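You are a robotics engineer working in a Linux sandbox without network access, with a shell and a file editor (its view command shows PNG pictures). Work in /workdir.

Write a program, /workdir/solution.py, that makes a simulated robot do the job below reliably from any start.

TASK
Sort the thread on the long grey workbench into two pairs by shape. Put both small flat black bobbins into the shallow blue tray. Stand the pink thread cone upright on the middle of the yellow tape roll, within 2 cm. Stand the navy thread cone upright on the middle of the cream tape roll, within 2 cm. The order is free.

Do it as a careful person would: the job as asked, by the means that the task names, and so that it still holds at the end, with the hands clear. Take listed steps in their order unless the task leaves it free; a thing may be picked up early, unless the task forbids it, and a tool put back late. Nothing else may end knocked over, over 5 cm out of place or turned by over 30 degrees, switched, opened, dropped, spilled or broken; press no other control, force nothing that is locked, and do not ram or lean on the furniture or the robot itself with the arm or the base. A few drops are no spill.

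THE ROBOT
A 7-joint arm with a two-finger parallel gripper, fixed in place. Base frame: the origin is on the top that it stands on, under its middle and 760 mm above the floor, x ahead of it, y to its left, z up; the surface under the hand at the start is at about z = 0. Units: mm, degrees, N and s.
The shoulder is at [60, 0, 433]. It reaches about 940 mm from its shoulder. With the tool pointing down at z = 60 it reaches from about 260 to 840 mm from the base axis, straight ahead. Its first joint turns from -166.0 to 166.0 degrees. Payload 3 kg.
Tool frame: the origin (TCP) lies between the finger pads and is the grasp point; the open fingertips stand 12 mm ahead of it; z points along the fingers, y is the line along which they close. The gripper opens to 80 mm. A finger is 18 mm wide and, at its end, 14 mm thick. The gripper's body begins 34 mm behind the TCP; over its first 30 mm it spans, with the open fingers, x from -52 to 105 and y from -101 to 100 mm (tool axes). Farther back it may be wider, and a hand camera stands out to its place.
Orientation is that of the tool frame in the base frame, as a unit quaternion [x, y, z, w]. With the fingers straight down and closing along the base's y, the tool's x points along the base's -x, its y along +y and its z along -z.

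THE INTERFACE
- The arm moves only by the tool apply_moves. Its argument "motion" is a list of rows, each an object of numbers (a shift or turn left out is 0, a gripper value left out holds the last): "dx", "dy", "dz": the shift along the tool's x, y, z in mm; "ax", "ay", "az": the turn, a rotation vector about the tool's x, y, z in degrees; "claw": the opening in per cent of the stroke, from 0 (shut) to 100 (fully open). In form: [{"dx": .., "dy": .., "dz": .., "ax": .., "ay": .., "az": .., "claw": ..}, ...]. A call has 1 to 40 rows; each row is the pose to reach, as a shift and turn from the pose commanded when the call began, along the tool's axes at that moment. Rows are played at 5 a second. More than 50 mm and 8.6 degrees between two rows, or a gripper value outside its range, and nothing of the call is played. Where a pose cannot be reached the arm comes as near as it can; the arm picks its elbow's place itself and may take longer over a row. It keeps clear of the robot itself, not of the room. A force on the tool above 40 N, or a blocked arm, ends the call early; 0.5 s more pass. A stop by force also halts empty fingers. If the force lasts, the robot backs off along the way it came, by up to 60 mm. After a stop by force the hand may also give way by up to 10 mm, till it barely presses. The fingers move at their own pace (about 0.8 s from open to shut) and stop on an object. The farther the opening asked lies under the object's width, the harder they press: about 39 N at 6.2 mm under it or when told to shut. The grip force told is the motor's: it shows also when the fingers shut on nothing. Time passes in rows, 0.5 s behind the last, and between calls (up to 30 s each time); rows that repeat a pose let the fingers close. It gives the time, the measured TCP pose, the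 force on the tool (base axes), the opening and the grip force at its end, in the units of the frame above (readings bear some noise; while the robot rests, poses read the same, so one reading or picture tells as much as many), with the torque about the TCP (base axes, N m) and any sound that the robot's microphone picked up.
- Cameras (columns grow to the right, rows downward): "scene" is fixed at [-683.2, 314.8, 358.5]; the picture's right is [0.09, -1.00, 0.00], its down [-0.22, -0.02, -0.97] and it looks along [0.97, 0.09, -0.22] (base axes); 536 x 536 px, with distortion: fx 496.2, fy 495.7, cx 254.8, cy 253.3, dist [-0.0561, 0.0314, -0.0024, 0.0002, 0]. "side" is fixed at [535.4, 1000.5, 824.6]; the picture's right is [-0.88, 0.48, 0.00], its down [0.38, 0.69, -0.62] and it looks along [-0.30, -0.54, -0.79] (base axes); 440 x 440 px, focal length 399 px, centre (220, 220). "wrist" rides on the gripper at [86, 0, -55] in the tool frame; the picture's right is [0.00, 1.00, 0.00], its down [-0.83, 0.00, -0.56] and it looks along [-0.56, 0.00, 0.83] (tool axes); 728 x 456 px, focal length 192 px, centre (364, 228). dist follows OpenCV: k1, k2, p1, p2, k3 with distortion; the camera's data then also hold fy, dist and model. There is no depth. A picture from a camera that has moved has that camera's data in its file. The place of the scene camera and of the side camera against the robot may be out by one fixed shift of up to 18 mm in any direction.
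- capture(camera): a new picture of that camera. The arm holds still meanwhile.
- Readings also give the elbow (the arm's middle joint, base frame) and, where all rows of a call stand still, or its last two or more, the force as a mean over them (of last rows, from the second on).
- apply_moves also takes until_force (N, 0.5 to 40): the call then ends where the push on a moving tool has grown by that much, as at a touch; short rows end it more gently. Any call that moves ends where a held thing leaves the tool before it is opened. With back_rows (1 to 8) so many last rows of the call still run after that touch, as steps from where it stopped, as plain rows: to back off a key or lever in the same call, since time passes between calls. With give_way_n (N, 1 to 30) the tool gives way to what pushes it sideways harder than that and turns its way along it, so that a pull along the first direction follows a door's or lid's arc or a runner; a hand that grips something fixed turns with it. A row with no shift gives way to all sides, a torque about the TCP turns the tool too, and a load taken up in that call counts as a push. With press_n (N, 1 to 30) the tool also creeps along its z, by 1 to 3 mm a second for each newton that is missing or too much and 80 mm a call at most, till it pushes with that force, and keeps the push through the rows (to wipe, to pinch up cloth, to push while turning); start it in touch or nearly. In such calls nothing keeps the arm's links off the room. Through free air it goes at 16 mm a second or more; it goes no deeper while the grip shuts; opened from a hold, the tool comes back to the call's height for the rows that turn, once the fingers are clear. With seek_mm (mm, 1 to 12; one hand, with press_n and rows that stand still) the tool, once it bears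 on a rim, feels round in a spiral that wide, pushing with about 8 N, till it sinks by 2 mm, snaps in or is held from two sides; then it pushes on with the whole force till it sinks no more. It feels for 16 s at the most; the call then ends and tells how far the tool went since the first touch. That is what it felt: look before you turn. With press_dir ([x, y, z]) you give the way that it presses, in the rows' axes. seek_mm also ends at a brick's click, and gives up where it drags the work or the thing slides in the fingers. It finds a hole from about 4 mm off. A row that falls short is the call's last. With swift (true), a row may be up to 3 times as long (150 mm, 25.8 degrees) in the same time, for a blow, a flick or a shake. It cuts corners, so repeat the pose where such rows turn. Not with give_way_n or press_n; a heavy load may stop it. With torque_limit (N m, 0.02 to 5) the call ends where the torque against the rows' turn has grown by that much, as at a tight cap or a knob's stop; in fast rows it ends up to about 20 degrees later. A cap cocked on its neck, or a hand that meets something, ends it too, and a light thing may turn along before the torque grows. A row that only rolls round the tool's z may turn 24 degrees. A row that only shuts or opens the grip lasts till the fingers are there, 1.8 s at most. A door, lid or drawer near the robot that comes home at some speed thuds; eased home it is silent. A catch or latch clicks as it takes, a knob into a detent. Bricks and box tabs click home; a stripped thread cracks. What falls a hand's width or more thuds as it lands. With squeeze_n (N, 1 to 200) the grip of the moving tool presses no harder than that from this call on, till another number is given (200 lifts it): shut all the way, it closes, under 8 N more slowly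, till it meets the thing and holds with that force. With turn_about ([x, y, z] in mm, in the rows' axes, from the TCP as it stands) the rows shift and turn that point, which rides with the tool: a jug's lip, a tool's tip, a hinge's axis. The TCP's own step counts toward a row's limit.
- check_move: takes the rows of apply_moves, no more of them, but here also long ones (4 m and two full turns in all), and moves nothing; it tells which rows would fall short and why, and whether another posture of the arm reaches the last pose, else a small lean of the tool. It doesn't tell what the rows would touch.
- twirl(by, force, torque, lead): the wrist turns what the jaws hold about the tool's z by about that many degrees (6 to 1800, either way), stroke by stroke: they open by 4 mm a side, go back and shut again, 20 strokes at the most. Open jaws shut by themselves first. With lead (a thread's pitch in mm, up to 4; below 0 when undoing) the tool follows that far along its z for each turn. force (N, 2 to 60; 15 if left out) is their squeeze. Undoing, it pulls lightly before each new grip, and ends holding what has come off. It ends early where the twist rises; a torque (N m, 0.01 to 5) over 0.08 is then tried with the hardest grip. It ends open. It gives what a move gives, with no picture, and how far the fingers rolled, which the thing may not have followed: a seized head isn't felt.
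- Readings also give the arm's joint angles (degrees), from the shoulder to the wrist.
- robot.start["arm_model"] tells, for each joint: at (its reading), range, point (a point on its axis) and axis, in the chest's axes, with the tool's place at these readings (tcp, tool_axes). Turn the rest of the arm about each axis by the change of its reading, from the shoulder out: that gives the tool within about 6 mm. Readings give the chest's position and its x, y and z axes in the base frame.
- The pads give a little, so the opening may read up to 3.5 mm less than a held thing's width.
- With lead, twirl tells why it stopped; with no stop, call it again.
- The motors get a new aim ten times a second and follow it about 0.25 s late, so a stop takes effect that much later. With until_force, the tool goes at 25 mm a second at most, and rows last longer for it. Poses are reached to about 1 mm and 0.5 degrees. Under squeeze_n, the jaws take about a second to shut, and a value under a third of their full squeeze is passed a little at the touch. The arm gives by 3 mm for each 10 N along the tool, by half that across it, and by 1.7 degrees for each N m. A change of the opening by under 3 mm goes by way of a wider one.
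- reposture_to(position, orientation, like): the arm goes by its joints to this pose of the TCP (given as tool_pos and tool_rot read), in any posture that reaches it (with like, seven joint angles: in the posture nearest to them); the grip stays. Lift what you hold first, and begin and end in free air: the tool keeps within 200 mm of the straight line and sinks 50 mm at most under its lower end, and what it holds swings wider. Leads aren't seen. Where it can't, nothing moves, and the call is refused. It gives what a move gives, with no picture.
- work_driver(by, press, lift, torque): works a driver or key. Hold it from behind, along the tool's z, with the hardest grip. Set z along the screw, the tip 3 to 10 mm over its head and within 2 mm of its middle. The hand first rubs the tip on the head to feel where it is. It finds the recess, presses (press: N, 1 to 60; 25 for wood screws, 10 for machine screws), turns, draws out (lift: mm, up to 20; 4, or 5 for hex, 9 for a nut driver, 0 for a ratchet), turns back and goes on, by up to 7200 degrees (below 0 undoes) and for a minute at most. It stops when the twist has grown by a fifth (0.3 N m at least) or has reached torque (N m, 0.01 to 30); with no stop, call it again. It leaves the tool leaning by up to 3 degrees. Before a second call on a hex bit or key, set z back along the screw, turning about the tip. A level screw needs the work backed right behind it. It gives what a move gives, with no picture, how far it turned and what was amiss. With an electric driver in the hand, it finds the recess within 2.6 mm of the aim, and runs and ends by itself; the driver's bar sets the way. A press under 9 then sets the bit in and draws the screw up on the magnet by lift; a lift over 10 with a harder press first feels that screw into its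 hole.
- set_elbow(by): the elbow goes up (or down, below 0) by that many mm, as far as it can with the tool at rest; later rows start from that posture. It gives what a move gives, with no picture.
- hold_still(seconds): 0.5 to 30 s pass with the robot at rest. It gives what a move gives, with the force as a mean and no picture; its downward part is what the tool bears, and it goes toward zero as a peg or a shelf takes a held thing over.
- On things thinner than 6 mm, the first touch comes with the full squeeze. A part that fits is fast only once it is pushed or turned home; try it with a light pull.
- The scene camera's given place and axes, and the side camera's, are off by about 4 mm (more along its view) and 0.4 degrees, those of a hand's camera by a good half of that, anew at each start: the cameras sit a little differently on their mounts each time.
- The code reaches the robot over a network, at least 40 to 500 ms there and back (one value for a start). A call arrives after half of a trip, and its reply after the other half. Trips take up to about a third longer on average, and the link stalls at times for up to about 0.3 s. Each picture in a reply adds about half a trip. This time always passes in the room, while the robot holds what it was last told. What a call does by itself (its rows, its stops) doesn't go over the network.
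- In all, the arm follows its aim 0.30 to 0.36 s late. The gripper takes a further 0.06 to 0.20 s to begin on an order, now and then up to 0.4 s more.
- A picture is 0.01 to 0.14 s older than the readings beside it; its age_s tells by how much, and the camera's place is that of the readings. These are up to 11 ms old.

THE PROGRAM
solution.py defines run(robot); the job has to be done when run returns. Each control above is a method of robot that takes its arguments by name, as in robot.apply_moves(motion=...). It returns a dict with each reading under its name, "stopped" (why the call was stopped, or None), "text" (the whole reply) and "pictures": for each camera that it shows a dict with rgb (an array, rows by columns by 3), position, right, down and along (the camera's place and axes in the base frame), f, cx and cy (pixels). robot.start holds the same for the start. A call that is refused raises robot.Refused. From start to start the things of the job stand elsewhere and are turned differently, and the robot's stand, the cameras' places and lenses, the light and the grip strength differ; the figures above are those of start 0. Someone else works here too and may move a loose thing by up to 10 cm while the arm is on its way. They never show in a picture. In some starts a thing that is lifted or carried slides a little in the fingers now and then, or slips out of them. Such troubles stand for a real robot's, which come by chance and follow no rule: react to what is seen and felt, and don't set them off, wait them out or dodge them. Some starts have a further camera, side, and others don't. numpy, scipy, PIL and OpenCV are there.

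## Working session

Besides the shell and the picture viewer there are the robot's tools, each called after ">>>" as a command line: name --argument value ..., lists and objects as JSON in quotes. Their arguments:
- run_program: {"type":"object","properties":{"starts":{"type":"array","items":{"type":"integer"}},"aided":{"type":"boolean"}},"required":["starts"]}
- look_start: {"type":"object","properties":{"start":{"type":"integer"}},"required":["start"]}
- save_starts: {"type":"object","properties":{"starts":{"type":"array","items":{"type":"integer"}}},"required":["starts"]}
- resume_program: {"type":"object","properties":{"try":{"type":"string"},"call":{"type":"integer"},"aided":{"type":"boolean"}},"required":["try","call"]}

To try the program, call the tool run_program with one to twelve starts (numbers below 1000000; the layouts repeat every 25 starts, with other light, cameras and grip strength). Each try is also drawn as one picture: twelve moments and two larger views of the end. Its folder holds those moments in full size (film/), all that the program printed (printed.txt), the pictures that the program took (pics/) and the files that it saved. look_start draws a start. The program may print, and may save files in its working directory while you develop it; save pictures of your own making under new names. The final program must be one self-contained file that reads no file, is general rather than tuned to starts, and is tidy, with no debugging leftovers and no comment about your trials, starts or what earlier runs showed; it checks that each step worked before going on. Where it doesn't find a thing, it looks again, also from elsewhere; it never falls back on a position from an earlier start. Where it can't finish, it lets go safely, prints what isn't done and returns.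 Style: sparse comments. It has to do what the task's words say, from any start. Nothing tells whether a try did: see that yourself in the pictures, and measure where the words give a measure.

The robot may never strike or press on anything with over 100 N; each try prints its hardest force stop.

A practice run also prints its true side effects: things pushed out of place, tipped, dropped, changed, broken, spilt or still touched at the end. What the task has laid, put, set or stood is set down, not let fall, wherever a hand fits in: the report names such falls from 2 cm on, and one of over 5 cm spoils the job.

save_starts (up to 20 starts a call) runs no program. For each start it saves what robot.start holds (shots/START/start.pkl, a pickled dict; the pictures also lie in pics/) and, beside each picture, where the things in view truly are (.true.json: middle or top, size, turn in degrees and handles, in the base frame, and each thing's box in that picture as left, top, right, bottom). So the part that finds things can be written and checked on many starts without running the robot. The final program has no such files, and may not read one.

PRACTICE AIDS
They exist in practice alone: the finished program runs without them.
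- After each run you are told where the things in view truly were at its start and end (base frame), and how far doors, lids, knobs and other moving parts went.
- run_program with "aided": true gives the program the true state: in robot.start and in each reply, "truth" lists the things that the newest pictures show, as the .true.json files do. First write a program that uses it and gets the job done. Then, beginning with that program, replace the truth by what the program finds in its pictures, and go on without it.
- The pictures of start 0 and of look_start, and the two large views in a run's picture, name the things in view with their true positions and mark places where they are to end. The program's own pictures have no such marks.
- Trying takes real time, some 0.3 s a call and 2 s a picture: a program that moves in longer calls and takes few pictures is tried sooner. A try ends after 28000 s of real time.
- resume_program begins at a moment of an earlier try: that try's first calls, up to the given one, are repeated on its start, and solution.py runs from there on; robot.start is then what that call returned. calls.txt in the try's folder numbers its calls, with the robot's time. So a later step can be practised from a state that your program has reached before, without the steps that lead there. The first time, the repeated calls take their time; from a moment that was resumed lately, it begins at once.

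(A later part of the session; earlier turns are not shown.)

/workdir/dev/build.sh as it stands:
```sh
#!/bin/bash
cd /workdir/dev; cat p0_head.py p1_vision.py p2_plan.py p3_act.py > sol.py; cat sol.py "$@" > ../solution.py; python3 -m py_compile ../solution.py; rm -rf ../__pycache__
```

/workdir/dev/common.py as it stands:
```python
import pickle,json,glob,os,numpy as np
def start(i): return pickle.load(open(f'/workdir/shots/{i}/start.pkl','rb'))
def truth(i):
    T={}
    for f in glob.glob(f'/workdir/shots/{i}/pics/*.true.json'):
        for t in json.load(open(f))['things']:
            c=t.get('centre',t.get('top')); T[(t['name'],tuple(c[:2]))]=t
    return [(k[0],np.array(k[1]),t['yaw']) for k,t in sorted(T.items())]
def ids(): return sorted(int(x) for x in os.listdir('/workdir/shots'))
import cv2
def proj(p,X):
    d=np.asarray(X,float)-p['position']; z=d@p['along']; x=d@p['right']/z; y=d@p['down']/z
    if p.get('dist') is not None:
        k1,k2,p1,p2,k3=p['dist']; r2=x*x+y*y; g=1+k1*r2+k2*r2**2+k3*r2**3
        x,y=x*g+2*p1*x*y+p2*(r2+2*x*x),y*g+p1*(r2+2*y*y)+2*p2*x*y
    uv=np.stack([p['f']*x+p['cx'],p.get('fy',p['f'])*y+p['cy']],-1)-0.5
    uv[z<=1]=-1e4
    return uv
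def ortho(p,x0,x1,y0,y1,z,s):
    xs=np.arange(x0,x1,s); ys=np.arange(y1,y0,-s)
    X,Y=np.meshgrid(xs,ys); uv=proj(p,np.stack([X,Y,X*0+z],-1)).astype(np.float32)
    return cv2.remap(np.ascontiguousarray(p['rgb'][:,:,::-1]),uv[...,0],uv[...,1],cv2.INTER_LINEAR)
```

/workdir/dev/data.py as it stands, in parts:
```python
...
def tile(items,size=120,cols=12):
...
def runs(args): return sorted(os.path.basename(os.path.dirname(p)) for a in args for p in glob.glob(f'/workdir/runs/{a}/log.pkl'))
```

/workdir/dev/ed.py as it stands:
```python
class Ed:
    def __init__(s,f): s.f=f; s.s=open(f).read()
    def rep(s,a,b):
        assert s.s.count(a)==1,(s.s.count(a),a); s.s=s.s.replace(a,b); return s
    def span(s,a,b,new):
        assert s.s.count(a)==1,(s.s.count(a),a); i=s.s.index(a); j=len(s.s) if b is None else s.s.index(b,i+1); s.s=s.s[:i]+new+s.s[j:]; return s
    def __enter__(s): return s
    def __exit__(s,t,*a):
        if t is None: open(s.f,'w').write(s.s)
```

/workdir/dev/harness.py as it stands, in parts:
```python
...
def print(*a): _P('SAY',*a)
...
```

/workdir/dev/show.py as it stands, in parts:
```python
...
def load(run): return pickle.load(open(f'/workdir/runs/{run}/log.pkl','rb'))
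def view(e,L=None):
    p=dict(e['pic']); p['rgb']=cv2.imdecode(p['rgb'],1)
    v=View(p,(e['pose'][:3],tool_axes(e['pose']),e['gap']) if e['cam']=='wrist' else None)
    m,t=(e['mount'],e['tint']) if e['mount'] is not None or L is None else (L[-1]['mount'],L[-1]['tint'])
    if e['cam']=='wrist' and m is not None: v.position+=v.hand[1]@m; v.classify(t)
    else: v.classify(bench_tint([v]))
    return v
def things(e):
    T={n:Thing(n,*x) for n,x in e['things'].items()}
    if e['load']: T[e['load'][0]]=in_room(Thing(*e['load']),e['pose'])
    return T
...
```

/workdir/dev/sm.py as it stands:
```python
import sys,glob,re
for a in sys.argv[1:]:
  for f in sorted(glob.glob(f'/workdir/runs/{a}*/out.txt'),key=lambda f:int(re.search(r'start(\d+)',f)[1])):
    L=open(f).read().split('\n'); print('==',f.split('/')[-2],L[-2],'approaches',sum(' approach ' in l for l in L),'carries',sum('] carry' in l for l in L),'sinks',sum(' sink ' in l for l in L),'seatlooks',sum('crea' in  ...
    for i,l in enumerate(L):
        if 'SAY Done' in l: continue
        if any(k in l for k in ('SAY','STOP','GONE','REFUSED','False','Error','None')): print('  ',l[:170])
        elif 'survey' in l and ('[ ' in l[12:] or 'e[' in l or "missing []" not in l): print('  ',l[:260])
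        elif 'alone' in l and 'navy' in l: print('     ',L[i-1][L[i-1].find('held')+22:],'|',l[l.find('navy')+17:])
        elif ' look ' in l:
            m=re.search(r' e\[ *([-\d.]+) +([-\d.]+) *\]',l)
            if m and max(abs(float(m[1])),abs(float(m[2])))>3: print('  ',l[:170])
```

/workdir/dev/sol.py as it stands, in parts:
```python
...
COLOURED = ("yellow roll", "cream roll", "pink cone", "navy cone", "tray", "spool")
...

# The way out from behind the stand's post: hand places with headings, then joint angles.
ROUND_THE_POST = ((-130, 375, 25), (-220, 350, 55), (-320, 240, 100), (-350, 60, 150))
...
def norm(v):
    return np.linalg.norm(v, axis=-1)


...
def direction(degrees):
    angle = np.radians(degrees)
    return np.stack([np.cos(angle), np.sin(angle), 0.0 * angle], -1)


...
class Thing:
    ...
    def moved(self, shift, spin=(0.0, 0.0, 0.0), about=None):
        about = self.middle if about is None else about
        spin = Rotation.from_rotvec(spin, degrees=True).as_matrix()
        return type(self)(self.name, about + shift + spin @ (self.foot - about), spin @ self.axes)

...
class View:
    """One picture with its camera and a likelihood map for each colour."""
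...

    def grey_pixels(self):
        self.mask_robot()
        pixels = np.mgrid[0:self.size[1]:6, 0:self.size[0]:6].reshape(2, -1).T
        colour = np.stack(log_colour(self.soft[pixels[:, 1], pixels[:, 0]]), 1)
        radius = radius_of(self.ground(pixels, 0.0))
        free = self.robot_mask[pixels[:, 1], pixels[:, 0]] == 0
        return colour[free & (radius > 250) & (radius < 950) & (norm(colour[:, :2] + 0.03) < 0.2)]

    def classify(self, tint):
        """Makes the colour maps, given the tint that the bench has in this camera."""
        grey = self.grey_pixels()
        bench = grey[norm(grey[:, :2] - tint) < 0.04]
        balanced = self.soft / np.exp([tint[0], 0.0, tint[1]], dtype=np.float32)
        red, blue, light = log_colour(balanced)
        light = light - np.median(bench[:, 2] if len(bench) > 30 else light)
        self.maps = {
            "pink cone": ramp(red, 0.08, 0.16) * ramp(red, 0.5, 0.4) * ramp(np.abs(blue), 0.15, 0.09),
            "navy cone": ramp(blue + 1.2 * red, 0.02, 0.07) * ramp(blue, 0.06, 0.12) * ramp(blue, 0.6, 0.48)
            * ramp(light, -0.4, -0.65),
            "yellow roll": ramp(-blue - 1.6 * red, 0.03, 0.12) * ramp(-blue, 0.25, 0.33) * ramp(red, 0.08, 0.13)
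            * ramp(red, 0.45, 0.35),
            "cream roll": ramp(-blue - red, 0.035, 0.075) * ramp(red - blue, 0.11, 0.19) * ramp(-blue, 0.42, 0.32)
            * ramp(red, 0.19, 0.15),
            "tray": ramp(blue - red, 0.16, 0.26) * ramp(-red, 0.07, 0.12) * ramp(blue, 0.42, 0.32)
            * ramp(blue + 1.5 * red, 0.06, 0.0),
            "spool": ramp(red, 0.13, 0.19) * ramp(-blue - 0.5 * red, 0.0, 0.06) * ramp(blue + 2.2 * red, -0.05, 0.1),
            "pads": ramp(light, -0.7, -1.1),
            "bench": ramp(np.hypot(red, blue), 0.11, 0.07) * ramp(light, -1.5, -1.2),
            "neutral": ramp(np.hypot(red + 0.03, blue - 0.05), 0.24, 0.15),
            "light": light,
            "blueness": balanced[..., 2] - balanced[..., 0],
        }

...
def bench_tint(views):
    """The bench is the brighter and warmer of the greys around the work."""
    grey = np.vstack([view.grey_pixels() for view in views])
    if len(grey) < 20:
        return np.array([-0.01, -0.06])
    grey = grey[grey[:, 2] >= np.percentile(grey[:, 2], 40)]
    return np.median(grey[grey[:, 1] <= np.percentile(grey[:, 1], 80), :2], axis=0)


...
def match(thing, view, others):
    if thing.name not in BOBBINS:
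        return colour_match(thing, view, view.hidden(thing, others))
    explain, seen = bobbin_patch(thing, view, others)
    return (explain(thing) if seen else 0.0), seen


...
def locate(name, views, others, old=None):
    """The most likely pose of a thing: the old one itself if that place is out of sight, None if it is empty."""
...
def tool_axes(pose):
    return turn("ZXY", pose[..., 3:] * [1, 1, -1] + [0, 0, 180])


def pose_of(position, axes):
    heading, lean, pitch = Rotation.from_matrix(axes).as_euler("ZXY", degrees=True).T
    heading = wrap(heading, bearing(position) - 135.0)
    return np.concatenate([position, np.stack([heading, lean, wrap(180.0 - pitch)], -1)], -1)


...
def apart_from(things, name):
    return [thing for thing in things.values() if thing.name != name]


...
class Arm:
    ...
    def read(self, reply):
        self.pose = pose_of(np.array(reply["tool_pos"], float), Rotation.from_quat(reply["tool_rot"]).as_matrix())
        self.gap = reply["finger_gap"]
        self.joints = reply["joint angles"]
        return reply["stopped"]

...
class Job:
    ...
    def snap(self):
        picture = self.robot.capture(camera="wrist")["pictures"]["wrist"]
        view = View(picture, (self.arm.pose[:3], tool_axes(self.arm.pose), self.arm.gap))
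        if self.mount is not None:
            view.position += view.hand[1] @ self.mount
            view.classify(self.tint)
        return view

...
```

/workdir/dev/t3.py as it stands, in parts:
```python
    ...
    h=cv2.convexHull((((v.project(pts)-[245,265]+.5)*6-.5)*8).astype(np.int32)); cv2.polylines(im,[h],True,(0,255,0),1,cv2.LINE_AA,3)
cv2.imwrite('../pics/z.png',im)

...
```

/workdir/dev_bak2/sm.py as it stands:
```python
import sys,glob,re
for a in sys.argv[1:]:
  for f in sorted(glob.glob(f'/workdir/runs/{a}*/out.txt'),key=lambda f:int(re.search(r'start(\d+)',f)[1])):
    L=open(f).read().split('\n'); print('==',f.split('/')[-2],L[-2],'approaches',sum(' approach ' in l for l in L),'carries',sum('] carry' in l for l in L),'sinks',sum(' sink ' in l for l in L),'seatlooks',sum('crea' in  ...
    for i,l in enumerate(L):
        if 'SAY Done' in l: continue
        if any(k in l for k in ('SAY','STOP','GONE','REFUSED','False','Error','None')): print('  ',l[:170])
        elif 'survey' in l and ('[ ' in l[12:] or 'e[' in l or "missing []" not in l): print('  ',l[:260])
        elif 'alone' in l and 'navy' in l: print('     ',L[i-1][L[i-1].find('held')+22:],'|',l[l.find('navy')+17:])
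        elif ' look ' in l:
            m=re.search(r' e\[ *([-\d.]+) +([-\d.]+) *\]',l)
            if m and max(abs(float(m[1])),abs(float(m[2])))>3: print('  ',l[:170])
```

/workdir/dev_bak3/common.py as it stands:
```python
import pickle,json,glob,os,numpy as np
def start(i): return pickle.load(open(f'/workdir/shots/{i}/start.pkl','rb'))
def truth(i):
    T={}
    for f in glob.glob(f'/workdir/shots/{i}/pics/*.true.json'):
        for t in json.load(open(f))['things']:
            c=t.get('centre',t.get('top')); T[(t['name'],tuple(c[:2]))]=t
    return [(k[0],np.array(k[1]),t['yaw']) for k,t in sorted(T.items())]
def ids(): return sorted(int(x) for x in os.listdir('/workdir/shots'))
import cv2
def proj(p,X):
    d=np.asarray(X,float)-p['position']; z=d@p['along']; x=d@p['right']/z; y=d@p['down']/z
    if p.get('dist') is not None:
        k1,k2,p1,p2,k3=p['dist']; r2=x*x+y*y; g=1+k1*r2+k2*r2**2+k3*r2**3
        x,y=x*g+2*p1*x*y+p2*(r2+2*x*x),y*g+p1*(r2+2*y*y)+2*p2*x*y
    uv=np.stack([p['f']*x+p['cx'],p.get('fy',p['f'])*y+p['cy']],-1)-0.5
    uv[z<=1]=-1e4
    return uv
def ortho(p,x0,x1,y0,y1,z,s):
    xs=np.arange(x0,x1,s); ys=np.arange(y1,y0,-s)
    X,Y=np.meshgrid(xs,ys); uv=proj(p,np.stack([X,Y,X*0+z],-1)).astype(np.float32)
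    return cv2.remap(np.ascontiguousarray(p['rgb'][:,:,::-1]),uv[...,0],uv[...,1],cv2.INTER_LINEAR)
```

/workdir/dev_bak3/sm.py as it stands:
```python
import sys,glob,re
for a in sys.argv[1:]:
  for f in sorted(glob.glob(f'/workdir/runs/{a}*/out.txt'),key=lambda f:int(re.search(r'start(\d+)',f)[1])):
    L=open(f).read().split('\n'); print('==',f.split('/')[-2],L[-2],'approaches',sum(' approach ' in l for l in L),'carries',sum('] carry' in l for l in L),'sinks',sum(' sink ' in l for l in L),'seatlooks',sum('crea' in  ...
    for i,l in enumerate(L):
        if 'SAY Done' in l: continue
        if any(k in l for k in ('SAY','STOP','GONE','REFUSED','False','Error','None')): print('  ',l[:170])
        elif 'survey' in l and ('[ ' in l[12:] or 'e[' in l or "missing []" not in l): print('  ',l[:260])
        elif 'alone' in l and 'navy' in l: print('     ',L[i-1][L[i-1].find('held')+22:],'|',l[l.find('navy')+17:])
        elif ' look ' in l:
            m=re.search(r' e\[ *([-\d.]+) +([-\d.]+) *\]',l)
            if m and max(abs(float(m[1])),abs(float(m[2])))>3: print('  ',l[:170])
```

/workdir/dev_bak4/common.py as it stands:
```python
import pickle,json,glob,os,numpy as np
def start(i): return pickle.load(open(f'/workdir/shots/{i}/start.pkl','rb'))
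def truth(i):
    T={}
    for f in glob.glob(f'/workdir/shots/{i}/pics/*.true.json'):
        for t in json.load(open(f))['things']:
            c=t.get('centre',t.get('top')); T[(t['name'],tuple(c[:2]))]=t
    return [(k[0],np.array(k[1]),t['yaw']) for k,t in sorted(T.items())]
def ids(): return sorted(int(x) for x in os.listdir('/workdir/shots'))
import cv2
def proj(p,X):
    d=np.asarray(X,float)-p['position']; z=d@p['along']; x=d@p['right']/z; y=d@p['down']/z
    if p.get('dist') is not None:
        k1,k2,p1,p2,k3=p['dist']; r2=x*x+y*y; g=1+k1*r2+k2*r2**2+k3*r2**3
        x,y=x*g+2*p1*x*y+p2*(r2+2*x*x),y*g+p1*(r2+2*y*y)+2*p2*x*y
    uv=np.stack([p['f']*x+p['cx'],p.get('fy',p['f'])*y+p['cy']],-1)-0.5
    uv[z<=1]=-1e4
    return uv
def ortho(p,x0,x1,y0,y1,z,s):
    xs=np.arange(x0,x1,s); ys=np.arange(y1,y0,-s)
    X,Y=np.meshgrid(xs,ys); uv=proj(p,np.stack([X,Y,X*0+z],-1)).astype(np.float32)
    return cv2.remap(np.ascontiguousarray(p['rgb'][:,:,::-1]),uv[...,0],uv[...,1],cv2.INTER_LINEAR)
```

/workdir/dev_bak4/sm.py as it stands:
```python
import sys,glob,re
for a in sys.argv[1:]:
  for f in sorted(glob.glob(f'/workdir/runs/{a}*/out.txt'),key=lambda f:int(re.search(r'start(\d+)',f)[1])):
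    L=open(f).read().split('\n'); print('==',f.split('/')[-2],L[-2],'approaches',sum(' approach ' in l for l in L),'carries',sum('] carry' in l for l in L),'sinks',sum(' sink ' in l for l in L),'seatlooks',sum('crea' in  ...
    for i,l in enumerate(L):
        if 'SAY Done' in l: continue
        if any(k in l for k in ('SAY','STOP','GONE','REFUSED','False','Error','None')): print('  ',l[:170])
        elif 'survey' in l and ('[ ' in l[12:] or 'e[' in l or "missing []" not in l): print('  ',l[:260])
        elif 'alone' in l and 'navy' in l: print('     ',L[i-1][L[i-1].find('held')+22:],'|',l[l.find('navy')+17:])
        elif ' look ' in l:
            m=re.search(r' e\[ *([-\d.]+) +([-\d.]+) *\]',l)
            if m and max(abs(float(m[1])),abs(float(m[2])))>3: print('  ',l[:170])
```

```bash
cd /workdir/dev; python3 - <<'E'
from sol import *
from common import start,ids
I=[314,2021,2047,2030,2097,2041,2101,2042,2054,2064,2105,2107]
ims=[]
for i in I:
    s=start(i); p=s['pictures']['wrist']; im=cv2.resize(np.asarray(p['rgb'])[...,::-1].astype(np.uint8),(364,228),interpolation=cv2.INTER_AREA); cv2.putText(im,str(i),(4,16),0,.6,(0,255,255),2); ims.append(im)
    print(i,np.asarray(p['rgb']).shape,p['f'],s['tool_pos'],np.round(s['joint angles']))
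cv2.imwrite('../pics/z.png',np.vstack([np.hstack(ims[k:k+4]) for k in (0,4,8)]))
F=[(start(i)['pictures']['wrist']['f'],i) for i in ids()]; print(sorted(F)[:3],sorted(F)[-3:])
import collections
print(collections.Counter((tuple(start(i)['pictures']),np.asarray(start(i)['pictures']['wrist']['rgb']).shape) for i in ids()))
E
```

```text
314 (456, 728, 3) 191.6 [476.7, 293.6, 307.7] [ 35.   4.   0. 134.   0.  42.  35.]
2021 (456, 728, 3) 191.6 [515.2, 2.3, 314.7] [  5.  -6.  -4. 144.  -1.  41.   1.]
2047 (456, 728, 3) 191.6 [422.5, -261.8, 336.2] [-34.  -9.  -1. 145.  -0.  45. -36.]
2030 (456, 728, 3) 191.6 [471.4, -34.3, 357.7] [ -5. -18.   0. 149.   0.  48.  -5.]
2097 (456, 728, 3) 191.6 [495.6, -256.2, 294.0] [-28.   4.  -2. 135.   0.  40. -31.]
2041 (456, 728, 3) 191.6 [192.4, -470.3, 315.6] [-73.  -0.  -2. 138.   0.  43. -74.]
2101 (456, 728, 3) 191.6 [451.7, 116.0, 317.7] [ 14. -14.   3. 152.   1.  41.  16.]
2042 (456, 728, 3) 191.6 [297.1, 456.1, 263.0] [ 62.   9.   1. 134.  -0.  36.  63.]
2054 (456, 728, 3) 191.6 [342.3, -343.9, 344.2] [-50. -10.  -0. 144.  -0.  46. -51.]
2064 (456, 728, 3) 191.6 [457.8, -160.5, 366.3] [  9. -18. -31. 146. -12.  50. -13.]
2105 (456, 728, 3) 191.6 [483.3, 44.1, 308.2] [  4. -10.   2. 150.   1.  40.   6.]
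2107 (456, 728, 3) 191.6 [334.9, 351.0, 280.7] [ 50.  -3.   2. 147.   0.  36.  52.]
[(191.6, 0), (191.6, 1), (191.6, 2)] [(191.6, 2157), (191.6, 2158), (191.6, 2159)]
Counter({(('scene', 'wrist', 'side'), (456, 728, 3)): 213})
```

View /workdir/pics/z.png

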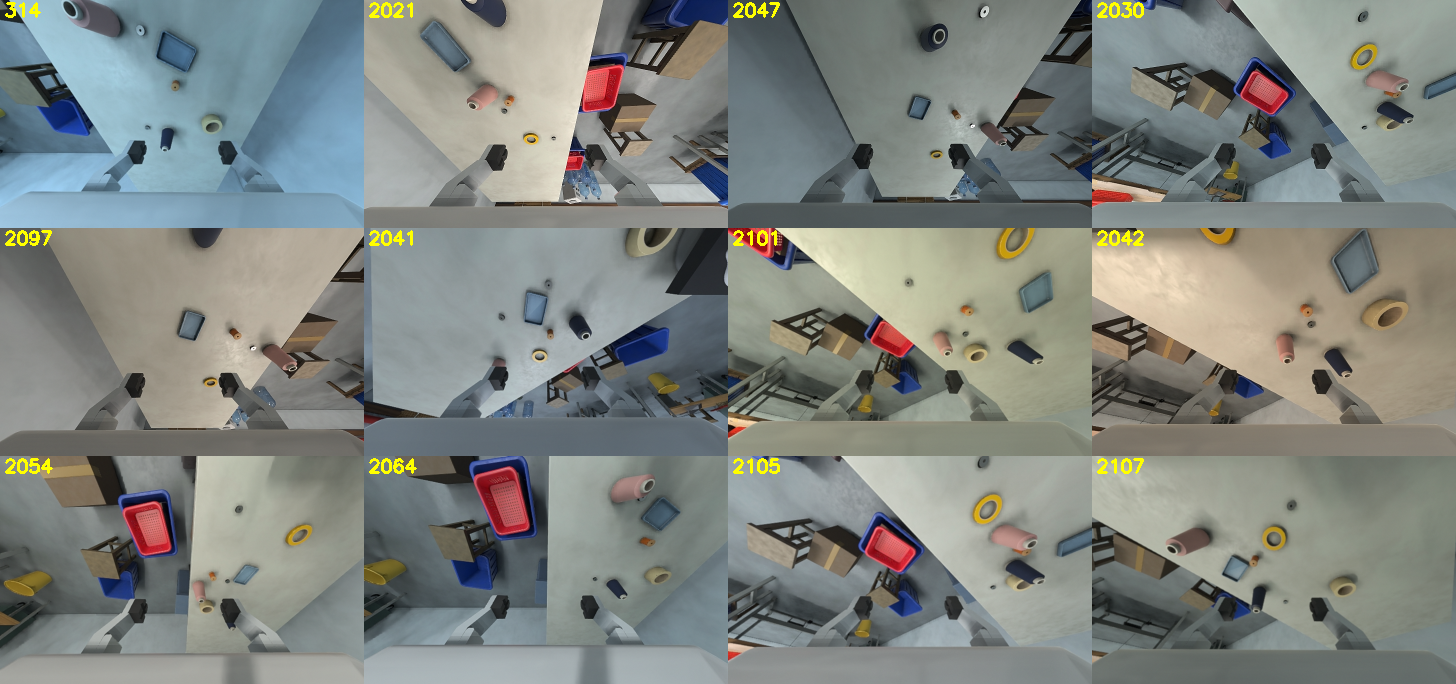

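```bash
cd /workdir/dev; python3 - <<'E'
from ed import Ed
with Ed('p0_head.py' if 'def grey_pixels' in open('p0_head.py').read() else 'p1_vision.py') as e:
    e.rep('''    def grey_pixels(self):
''','''    def ground_colours(self):
''')
    e.rep('''(radius < 950) & (norm(colour[:, :2] + 0.03) < 0.2)]''','''(radius < 950)]''')
    e.rep('''        grey = self.grey_pixels()
        bench = grey[norm(grey[:, :2] - tint) < 0.04]
''','''        colours = self.ground_colours()
        bench = colours[norm(colours[:, :2] - tint) < 0.04]
''')
    e.rep('''    grey = np.vstack([view.grey_pixels() for view in views])
    if len(grey) < 20:
        return np.array([-0.01, -0.06])
    grey = grey[grey''','''    colours = np.vstack([view.ground_colours() for view in views])
    if len(colours) == 0:
        return np.zeros(2)
    vivid = norm(colours[:, :2] - np.median(colours[:, :2], axis=0))
    grey = colours[vivid < vivid.min() + 0.2]
    grey = grey[grey''')
E
cat > x_noside.py <<'E'
def prelude(r):
    r.start=dict(r.start); r.start['pictures']={k:v for k,v in r.start['pictures'].items() if k!='side'}
E
./build.sh harness.py x_noside.py; python3 - <<'E'
import numpy as np
R=np.load('/tmp/cast.npy')
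from sol import *
from common import start,ids
out=[]
for i in ids():
    s=start(i); p=pose_of(np.array(s['tool_pos'],float),Rotation.from_quat(s['tool_rot']).as_matrix())
    v=View(s['pictures']['wrist'],(p[:3],tool_axes(p),80)); t=bench_tint([v]); c=v.ground_colours(); b=c[norm(c[:,:2]-t)<.04]
    g=v.rgb[425:450,250:480,1]; n=np.median(np.abs(g-cv2.GaussianBlur(g,(0,0),2)))
    e=np.abs(np.diff(v.rgb[270:340,240:490,1],axis=1)); out.append((i,*t,np.median(b[:,2]),n,np.percentile(e,99.7)/np.exp(np.median(b[:,2]))))
R=np.array(out)
for k,n in enumerate(['red','blue','light','noise','sharp'],1):
    o=np.argsort(R[:,k]); print(n,np.percentile(R[:,k],[5,50,95]).round(2),'low',[(int(R[j,0]),round(float(R[j,k]),2)) for j in o[:5]],'high',[(int(R[j,0]),round(float(R[j,k]),2)) for j in o[-5:]])
E
```

```text
red [-0.07 -0.02  0.04] low [(314, -0.22), (55, -0.11), (30, -0.1), (1013, -0.09), (2081, -0.09)] high [(2057, 0.07), (2010, 0.07), (2034, 0.08), (2042, 0.09), (42, 0.11)]
blue [-0.12 -0.06 -0.  ] low [(2101, -0.17), (2042, -0.15), (2034, -0.15), (42, -0.14), (2014, -0.14)] high [(2117, 0.01), (2041, 0.01), (2157, 0.01), (10, 0.02), (314, 0.07)]
light [4.82 5.02 5.22] low [(2056, 4.65), (92, 4.75), (2138, 4.78), (2059, 4.79), (2063, 4.79)] high [(7, 5.27), (2125, 5.29), (142, 5.31), (156, 5.32), (131, 5.36)]
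noise [0.48 0.5  0.54] low [(2044, 0.47), (7, 0.47), (2072, 0.47), (2035, 0.47), (2005, 0.47)] high [(142, 0.56), (156, 0.56), (2021, 0.57), (31, 0.58), (2085, 0.66)]
sharp [0.29 0.46 0.87] low [(100, 0.21), (2100, 0.25), (2148, 0.25), (2105, 0.25), (2035, 0.26)] high [(13, 0.94), (21, 0.95), (2150, 0.95), (2021, 0.97), (2046, 0.99)]
```

>>> run_program --starts '[314,2042,2101,2041,2056,2138,2100,2148]' --aided true

```text
start 314: the program ran to its end; ended at 180 s after 130 calls; force stops 0; side effects: none; picture: runs/045_start314/film.png
truly, at the start (base frame, mm): full bobbin middle [349.0, 175.0, 5.0], turned 74.0 degrees; bobbin tray top [404.0, 272.0, 2.0], turned -114.0 degrees; full bobbin middle [719.0, 119.0, 5.0], turned 118.0 degrees; pink thread cone middle [333.0, 91.0, 55.0], turned 100.0 degrees; yellow tape roll middle [170.0, 289.0, 7.0], turned -73.0 degrees; navy thread cone middle [745.0, 222.0, 55.0], turned -70.0 degrees; masking tape roll middle [680.0, 429.0, 23.0], turned 0.0 degrees; thread spool middle [500.0, 269.0, 22.0], turned 0.0 degrees; bobbin tray middle [404.0, 272.0, 8.0], turned -114.0 degrees
truly, at the end (base frame, mm): full bobbin middle [415.0, 269.0, 9.0], turned -8.0 degrees; bobbin tray top [405.0, 272.0, 2.0], turned -114.0 degrees; full bobbin middle [391.0, 279.0, 9.0], turned 50.0 degrees; pink thread cone middle [171.0, 290.0, 68.0], turned 145.0 degrees; yellow tape roll middle [170.0, 289.0, 7.0], turned -73.0 degrees; navy thread cone middle [680.0, 428.0, 99.0], turned -55.0 degrees; masking tape roll middle [680.0, 429.0, 23.0], turned 0.0 degrees; thread spool middle [500.0, 269.0, 22.0], turned 0.0 degrees; bobbin tray middle [405.0, 272.0, 8.0], turned -114.0 degrees

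start 2042: the program ran to its end; ended at 192 s after 124 calls; force stops 0; side effects: none; picture: runs/045_start2042/film.png
truly, at the start (base frame, mm): full bobbin middle [-8.0, 278.0, 5.0], turned -168.0 degrees; bobbin tray top [190.0, 658.0, 2.0], turned 45.0 degrees; full bobbin middle [351.0, 584.0, 5.0], turned 20.0 degrees; pink thread cone middle [416.0, 494.0, 55.0], turned 168.0 degrees; yellow tape roll middle [111.0, 334.0, 7.0], turned -168.0 degrees; navy thread cone middle [484.0, 699.0, 55.0], turned -60.0 degrees; masking tape roll middle [310.0, 793.0, 23.0], turned 45.0 degrees; thread spool middle [296.0, 552.0, 22.0], turned 45.0 degrees; bobbin tray middle [190.0, 658.0, 8.0], turned 45.0 degrees
truly, at the end (base frame, mm): full bobbin middle [182.0, 669.0, 9.0], turned 60.0 degrees; bobbin tray top [190.0, 659.0, 2.0], turned 45.0 degrees; full bobbin middle [201.0, 649.0, 9.0], turned 128.0 degrees; pink thread cone middle [110.0, 335.0, 68.0], turned 167.0 degrees; yellow tape roll middle [111.0, 335.0, 7.0], turned -168.0 degrees; navy thread cone middle [310.0, 793.0, 99.0], turned -51.0 degrees; masking tape roll middle [311.0, 793.0, 23.0], turned 45.0 degrees; thread spool middle [296.0, 552.0, 22.0], turned 45.0 degrees; bobbin tray middle [190.0, 659.0, 8.0], turned 45.0 degrees

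start 2101: the program ran to its end; ended at 225 s after 156 calls; force stops 0; side effects: none; picture: runs/045_start2101/film.png
truly, at the start (base frame, mm): full bobbin middle [379.0, 110.0, 5.0], turned -82.0 degrees; bobbin tray top [414.0, 551.0, 2.0], turned 43.0 degrees; full bobbin middle [571.0, 361.0, 5.0], turned 99.0 degrees; pink thread cone middle [588.0, 250.0, 55.0], turned -89.0 degrees; yellow tape roll middle [281.0, 397.0, 7.0], turned 47.0 degrees; navy thread cone middle [632.0, 609.0, 55.0], turned 3.0 degrees; masking tape roll middle [667.0, 428.0, 23.0], turned -99.0 degrees; thread spool middle [464.0, 322.0, 22.0], turned 45.0 degrees
truly, at the end (base frame, mm): full bobbin middle [424.0, 540.0, 9.0], turned 25.0 degrees; bobbin tray top [414.0, 551.0, 2.0], turned 43.0 degrees; full bobbin middle [405.0, 559.0, 9.0], turned -139.0 degrees; pink thread cone middle [282.0, 397.0, 68.0], turned -89.0 degrees; yellow tape roll middle [281.0, 397.0, 7.0], turned 47.0 degrees; navy thread cone middle [665.0, 427.0, 99.0], turned -5.0 degrees; masking tape roll middle [667.0, 428.0, 23.0], turned -99.0 degrees; thread spool middle [464.0, 322.0, 22.0], turned 45.0 degrees; bobbin tray middle [414.0, 551.0, 8.0], turned 43.0 degrees

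start 2041: the program ran to its end; ended at 187 s after 135 calls; force stops 0; side effects: none; picture: runs/045_start2041/film.png
truly, at the start (base frame, mm): full bobbin middle [243.0, -642.0, 5.0], turned -44.0 degrees; bobbin tray top [214.0, -508.0, 2.0], turned 167.0 degrees; full bobbin middle [133.0, -460.0, 5.0], turned 134.0 degrees; pink thread cone middle [494.0, -716.0, 55.0], turned 76.0 degrees; yellow tape roll middle [445.0, -499.0, 7.0], turned -122.0 degrees; navy thread cone middle [262.0, -344.0, 55.0], turned 149.0 degrees; masking tape roll middle [19.0, -210.0, 23.0], turned 97.0 degrees; bobbin tray middle [214.0, -508.0, 8.0], turned 167.0 degrees; thread spool middle [308.0, -450.0, 22.0], turned 135.0 degrees
truly, at the end (base frame, mm): full bobbin middle [211.0, -519.0, 9.0], turned -95.0 degrees; bobbin tray top [214.0, -508.0, 2.0], turned 167.0 degrees; full bobbin middle [217.0, -497.0, 9.0], turned -150.0 degrees; pink thread cone middle [446.0, -499.0, 68.0], turned 84.0 degrees; yellow tape roll middle [446.0, -499.0, 7.0], turned -122.0 degrees; navy thread cone middle [19.0, -210.0, 99.0], turned 110.0 degrees; masking tape roll middle [19.0, -210.0, 23.0], turned 97.0 degrees; thread spool middle [308.0, -450.0, 22.0], turned 135.0 degrees; bobbin tray middle [214.0, -508.0, 8.0], turned 167.0 degrees

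start 2056: the program ran to its end; ended at 184 s after 134 calls; force stops 0; side effects: none; picture: runs/045_start2056/film.png
truly, at the start (base frame, mm): full bobbin middle [131.0, 724.0, 5.0], turned 64.0 degrees; bobbin tray top [397.0, 500.0, 2.0], turned -90.0 degrees; full bobbin middle [268.0, 216.0, 5.0], turned 1.0 degrees; pink thread cone middle [300.0, 797.0, 55.0], turned -142.0 degrees; yellow tape roll middle [281.0, 638.0, 7.0], turned 153.0 degrees; navy thread cone middle [146.0, 308.0, 55.0], turned -161.0 degrees; masking tape roll middle [407.0, 320.0, 23.0], turned -90.0 degrees
truly, at the end (base frame, mm): full bobbin middle [384.0, 502.0, 9.0], turned -25.0 degrees; bobbin tray top [397.0, 500.0, 2.0], turned -90.0 degrees; full bobbin middle [412.0, 499.0, 9.0], turned 10.0 degrees; pink thread cone middle [280.0, 638.0, 68.0], turned -139.0 degrees; yellow tape roll middle [281.0, 638.0, 7.0], turned 153.0 degrees; navy thread cone middle [408.0, 320.0, 99.0], turned 169.0 degrees; masking tape roll middle [407.0, 320.0, 23.0], turned -90.0 degrees; bobbin tray middle [397.0, 500.0, 8.0], turned -90.0 degrees; thread spool middle [247.0, 500.0, 22.0], turned -90.0 degrees

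start 2138: the program ran to its end; ended at 251 s after 154 calls; force stops 0; side effects: none; picture: runs/045_start2138/film.png
truly, at the start (base frame, mm): full bobbin middle [127.0, -226.0, 5.0], turned -10.0 degrees; bobbin tray top [535.0, -197.0, 2.0], turned -35.0 degrees; full bobbin middle [447.0, -598.0, 5.0], turned 76.0 degrees; pink thread cone middle [221.0, -309.0, 55.0], turned 40.0 degrees; yellow tape roll middle [229.0, 4.0, 7.0], turned 170.0 degrees; navy thread cone middle [602.0, -649.0, 55.0], turned 125.0 degrees; masking tape roll middle [752.0, -472.0, 23.0], turned 71.0 degrees; bobbin tray middle [535.0, -197.0, 8.0], turned -35.0 degrees; thread spool middle [385.0, -315.0, 22.0], turned -45.0 degrees
truly, at the end (base frame, mm): full bobbin middle [545.0, -185.0, 9.0], turned 95.0 degrees; bobbin tray top [535.0, -196.0, 2.0], turned -35.0 degrees; full bobbin middle [528.0, -209.0, 9.0], turned -176.0 degrees; pink thread cone middle [230.0, 4.0, 68.0], turned 107.0 degrees; yellow tape roll middle [229.0, 4.0, 7.0], turned 170.0 degrees; navy thread cone middle [752.0, -472.0, 99.0], turned 140.0 degrees; masking tape roll middle [752.0, -472.0, 23.0], turned 71.0 degrees; thread spool middle [385.0, -315.0, 22.0], turned -45.0 degrees; bobbin tray middle [535.0, -196.0, 8.0], turned -35.0 degrees

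start 2100: the program ran to its end; ended at 202 s after 125 calls; force stops 0; side effects: none; picture: runs/045_start2100/film.png
truly, at the start (base frame, mm): full bobbin middle [21.0, 339.0, 5.0], turned 129.0 degrees; bobbin tray top [383.0, 654.0, 2.0], turned 125.0 degrees; full bobbin middle [300.0, 628.0, 5.0], turned 0.0 degrees; pink thread cone middle [244.0, 503.0, 55.0], turned -88.0 degrees; yellow tape roll middle [183.0, 362.0, 7.0], turned 4.0 degrees; navy thread cone middle [541.0, 696.0, 55.0], turned -110.0 degrees; masking tape roll middle [349.0, 824.0, 23.0], turned 45.0 degrees; thread spool middle [335.0, 584.0, 22.0], turned 45.0 degrees
truly, at the end (base frame, mm): full bobbin middle [371.0, 646.0, 9.0], turned 23.0 degrees; bobbin tray top [383.0, 655.0, 2.0], turned 125.0 degrees; full bobbin middle [395.0, 662.0, 9.0], turned -98.0 degrees; pink thread cone middle [184.0, 364.0, 68.0], turned -89.0 degrees; yellow tape roll middle [183.0, 362.0, 7.0], turned 4.0 degrees; navy thread cone middle [349.0, 825.0, 99.0], turned -94.0 degrees; masking tape roll middle [349.0, 824.0, 23.0], turned 45.0 degrees; thread spool middle [335.0, 584.0, 22.0], turned 45.0 degrees; bobbin tray middle [383.0, 655.0, 8.0], turned 125.0 degrees

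start 2148: the program ran to its end; ended at 215 s after 131 calls; force stops 0; side effects: none; picture: runs/045_start2148/film.png
truly, at the start (base frame, mm): full bobbin middle [620.0, 417.0, 5.0], turned -176.0 degrees; bobbin tray top [684.0, 94.0, 2.0], turned -135.0 degrees; full bobbin middle [427.0, 214.0, 5.0], turned 56.0 degrees; pink thread cone middle [565.0, 340.0, 55.0], turned -168.0 degrees; yellow tape roll middle [745.0, 360.0, 7.0], turned 129.0 degrees; navy thread cone middle [347.0, 179.0, 55.0], turned -134.0 degrees; masking tape roll middle [366.0, -15.0, 23.0], turned 160.0 degrees; bobbin tray middle [684.0, 94.0, 8.0], turned -135.0 degrees
truly, at the end (base frame, mm): full bobbin middle [694.0, 85.0, 9.0], turned 99.0 degrees; bobbin tray top [684.0, 94.0, 2.0], turned -135.0 degrees; full bobbin middle [674.0, 105.0, 9.0], turned -22.0 degrees; pink thread cone middle [746.0, 360.0, 68.0], turned -175.0 degrees; yellow tape roll middle [745.0, 360.0, 7.0], turned 129.0 degrees; navy thread cone middle [365.0, -15.0, 99.0], turned -164.0 degrees; masking tape roll middle [366.0, -15.0, 23.0], turned 160.0 degrees; bobbin tray middle [684.0, 94.0, 8.0], turned -135.0 degrees; thread spool middle [578.0, 200.0, 22.0], turned -135.0 degrees
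```

```bash
cd /workdir/dev; python3 sm.py 037 | grep -v '^      ' | head -60
```

```text
(no output)
```

```bash
cd /workdir/dev; python3 sm.py 045 | grep -v '^      ' | cut -c1-200 | head -40; cd ../runs/036_start319; python3 - <<'E'
import cv2,glob,json,numpy as np
W=sorted(glob.glob('pics/*wrist.png'))[-28:-4]; ims=[]
for p in W:
    j=json.load(open(p[:-3]+'json')); im=cv2.imread(p)
    for X,c in (([671,578,45],(0,0,255)),([611,595,45],(0,255,0))):
        d=np.array(X)-j['position']; z=d@j['along']
        if z>10: cv2.circle(im,(int(364+191.6*(d@j['right'])/z),int(228+191.6*(d@j['down'])/z)),6,c,-1)
    im=cv2.resize(im[:400,114:614],(250,200),interpolation=cv2.INTER_AREA); cv2.putText(im,p[5:8]+' z%d'%j['position'][2],(3,14),0,.5,(0,255,255),1); ims.append(im)
cv2.imwrite('/workdir/pics/z.png',np.vstack([np.hstack(ims[i:i+6]) for i in range(0,24,6)]))
E
```

```text
== 045_start314 [130 180s] real 270 cpu 21 approaches 4 carries 4 sinks 4 seatlooks 6
== 045_start2041 [135 187s] real 294 cpu 24 approaches 5 carries 4 sinks 4 seatlooks 3
   [43 71s]   look z44 GONE seco[ 133 -460    5] e[-59.4 -57.9] 
== 045_start2042 [124 192s] real 300 cpu 28 approaches 4 carries 4 sinks 4 seatlooks 3
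== 045_start2056 [134 183s] real 281 cpu 22 approaches 5 carries 4 sinks 4 seatlooks 3
== 045_start2100 [125 202s] real 323 cpu 42 approaches 4 carries 4 sinks 4 seatlooks 5
== 045_start2101 [156 225s] real 339 cpu 38 approaches 6 carries 5 sinks 4 seatlooks 2
   [25 40s] STOP stopped in row 14: the held thing left the tool; the commanded pose is now the measured on [452.5, 503.1, 45.1] [-0.3, 1.0, -0.9] 0.0
   [25 40s] SAY Trouble with the first bobbin: stopped in row 14: the held thing left the tool; the commanded pose is now the measured one. Looking again.
   [156 225s] survey ye 0.5 | cr 0.5 | pi 1.8 | na 2.4 | tr 3.3 | sp 1.7 | fi 1.7 | seco[422 545   9] tilt0.4 e[-1.7  5. ] missing [] open 0
== 045_start2138 [154 250s] real 356 cpu 21 approaches 5 carries 5 sinks 4 seatlooks 4
== 045_start2148 [131 215s] real 349 cpu 60 approaches 5 carries 4 sinks 4 seatlooks 3
```

View /workdir/pics/z.png

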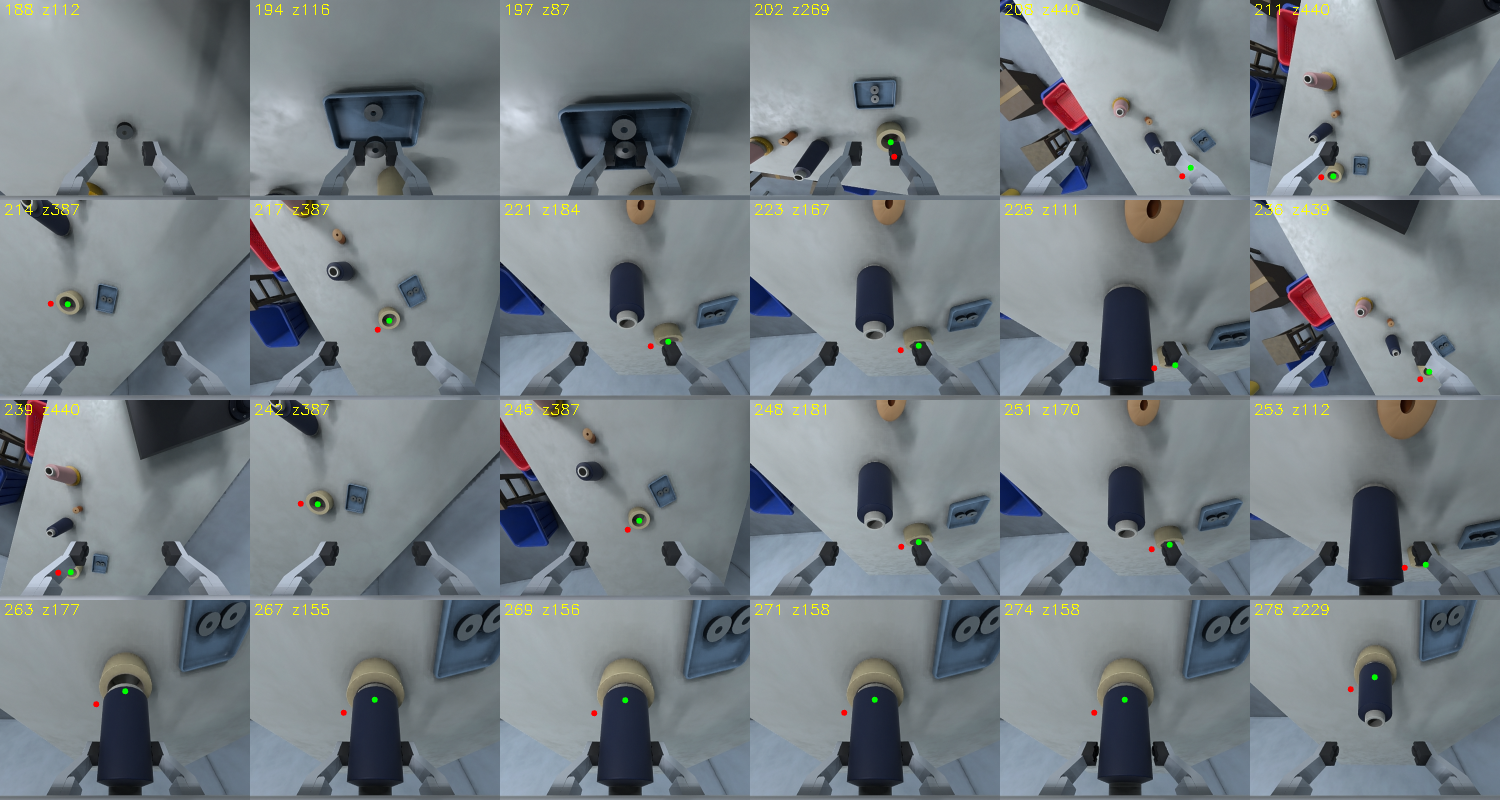

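```bash
cd /workdir/runs/036_start319; python3 - <<'E'
import cv2,glob,json,numpy as np
W=sorted(glob.glob('pics/*wrist.png'))[3:27]; ims=[]
for p in W:
    j=json.load(open(p[:-3]+'json')); im=cv2.imread(p)
    for X,c in (([671,578,45],(0,0,255)),([611,595,45],(0,255,0))):
        d=np.array(X)-j['position']; z=d@j['along']
        if z>10: cv2.circle(im,(int(364+191.6*(d@j['right'])/z),int(228+191.6*(d@j['down'])/z)),6,c,-1)
    im=cv2.resize(im[:400,114:614],(250,200),interpolation=cv2.INTER_AREA); cv2.putText(im,p[5:8]+' %d %d %d'%tuple(j['position']),(3,14),0,.5,(0,255,255),1); ims.append(im)
cv2.imwrite('/workdir/pics/z.png',np.vstack([np.hstack(ims[i:i+6]) for i in range(0,24,6)]))
E
```

```text
(no output)
```

View /workdir/pics/z.png

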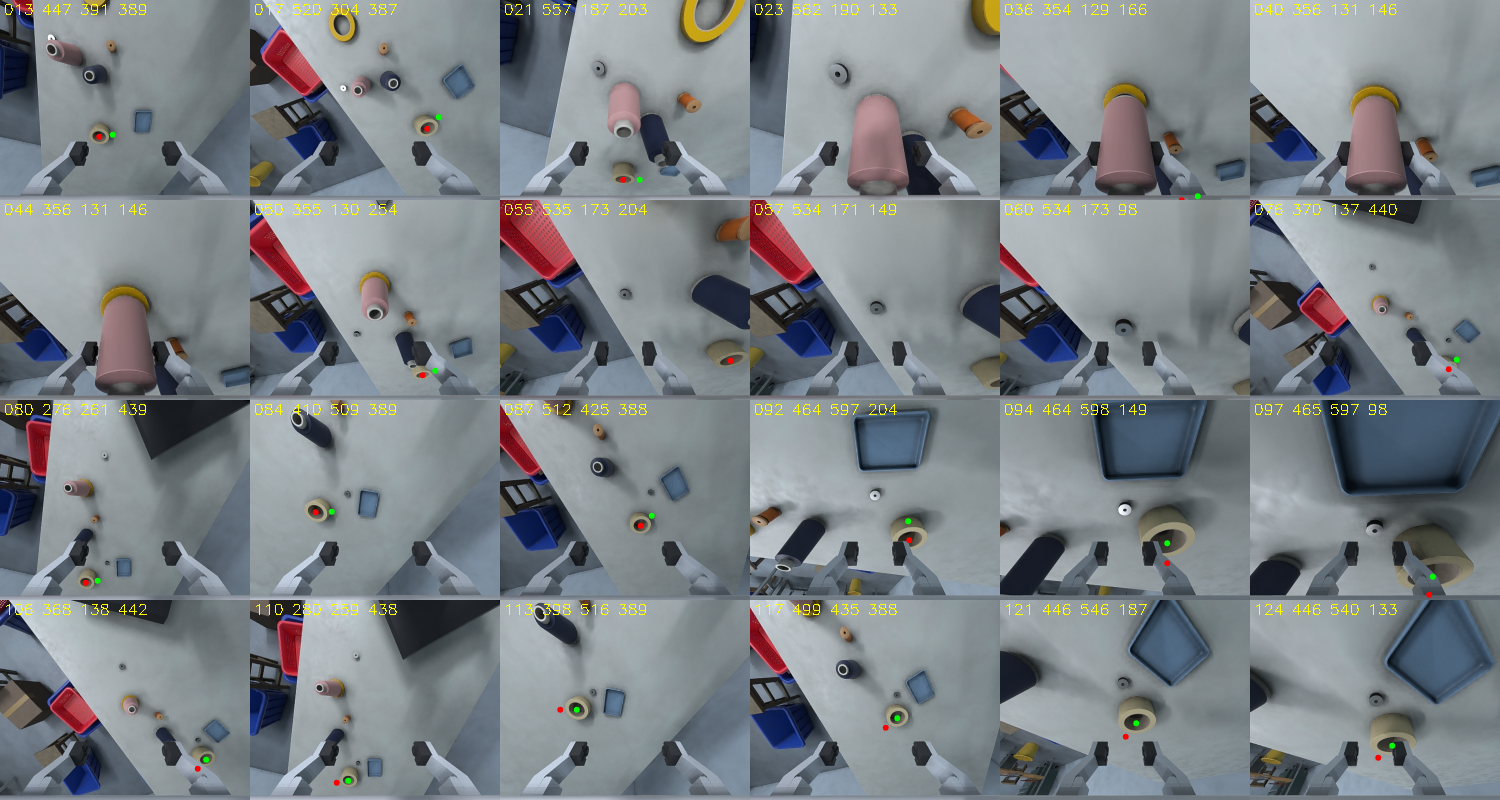

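```bash
cd /workdir/dev; cat > t_nb.py <<'E'
from data import *
import time
I=[];N=0;T0=0;S=[0,0,0]
rng=np.random.default_rng(0)
for run in runs(sys.argv[1:]):
    for e in load(run):
        if e['cam']!='wrist' or 'look' not in e['stack']: continue
        T=things(e); v=view(e)
        for n in COLOURED:
            if n not in e['things'] or norm(T[n].middle-v.position)>300: continue
            o=apart_from(T,n); old=T[n]
            if match(old,v,o)[1]<0.7:
                t0=time.time(); t=locate(n,[v],o,old); T0+=time.time()-t0; N+=1
                if t is not None and t is not old and norm(t.middle-old.middle)>4+2*t.doubt:
                    I.append((v,t,'%s,%d %s\nd%.0f db%.0f s%.2f'%(run[9:],e['n'],n[:2],norm(t.middle-old.middle),t.doubt,match(t,v,o)[1]))); print(I[-1][2].replace('\n',' '),'%.2f'%match(t,v,o)[0])
            if norm((old.middle-e['pose'][:3])[:2])<130 and norm((old.middle-e['pose'][:3])[:2])>45 and e['load'] is None:
                fake=old.moved(rng.uniform(40,100)*direction(rng.uniform(0,360))); t=locate(n,[v],o,fake)
                ok=t is not None and norm(t.middle-old.middle)<8 and norm(t.middle-fake.middle)>4+2*t.doubt
                S[0]+=1; S[1]+=ok; S[2]+=ok and match(fake,v,o)[1]>=0.7
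print(N,len(I),'time %.0f'%T0,'fake moves, found new, found before',S)
if I: tile(I[:36],130)
E
OMP_NUM_THREADS=1 python3 t_nb.py '030*' '034*' '035*' '045*' '019*' | tail -40
```

```text
57,56 na d67 db2 s1.00 0.92
2403 1 time 64 fake moves, found new, found before [302, np.int64(198), np.int64(133)]
```

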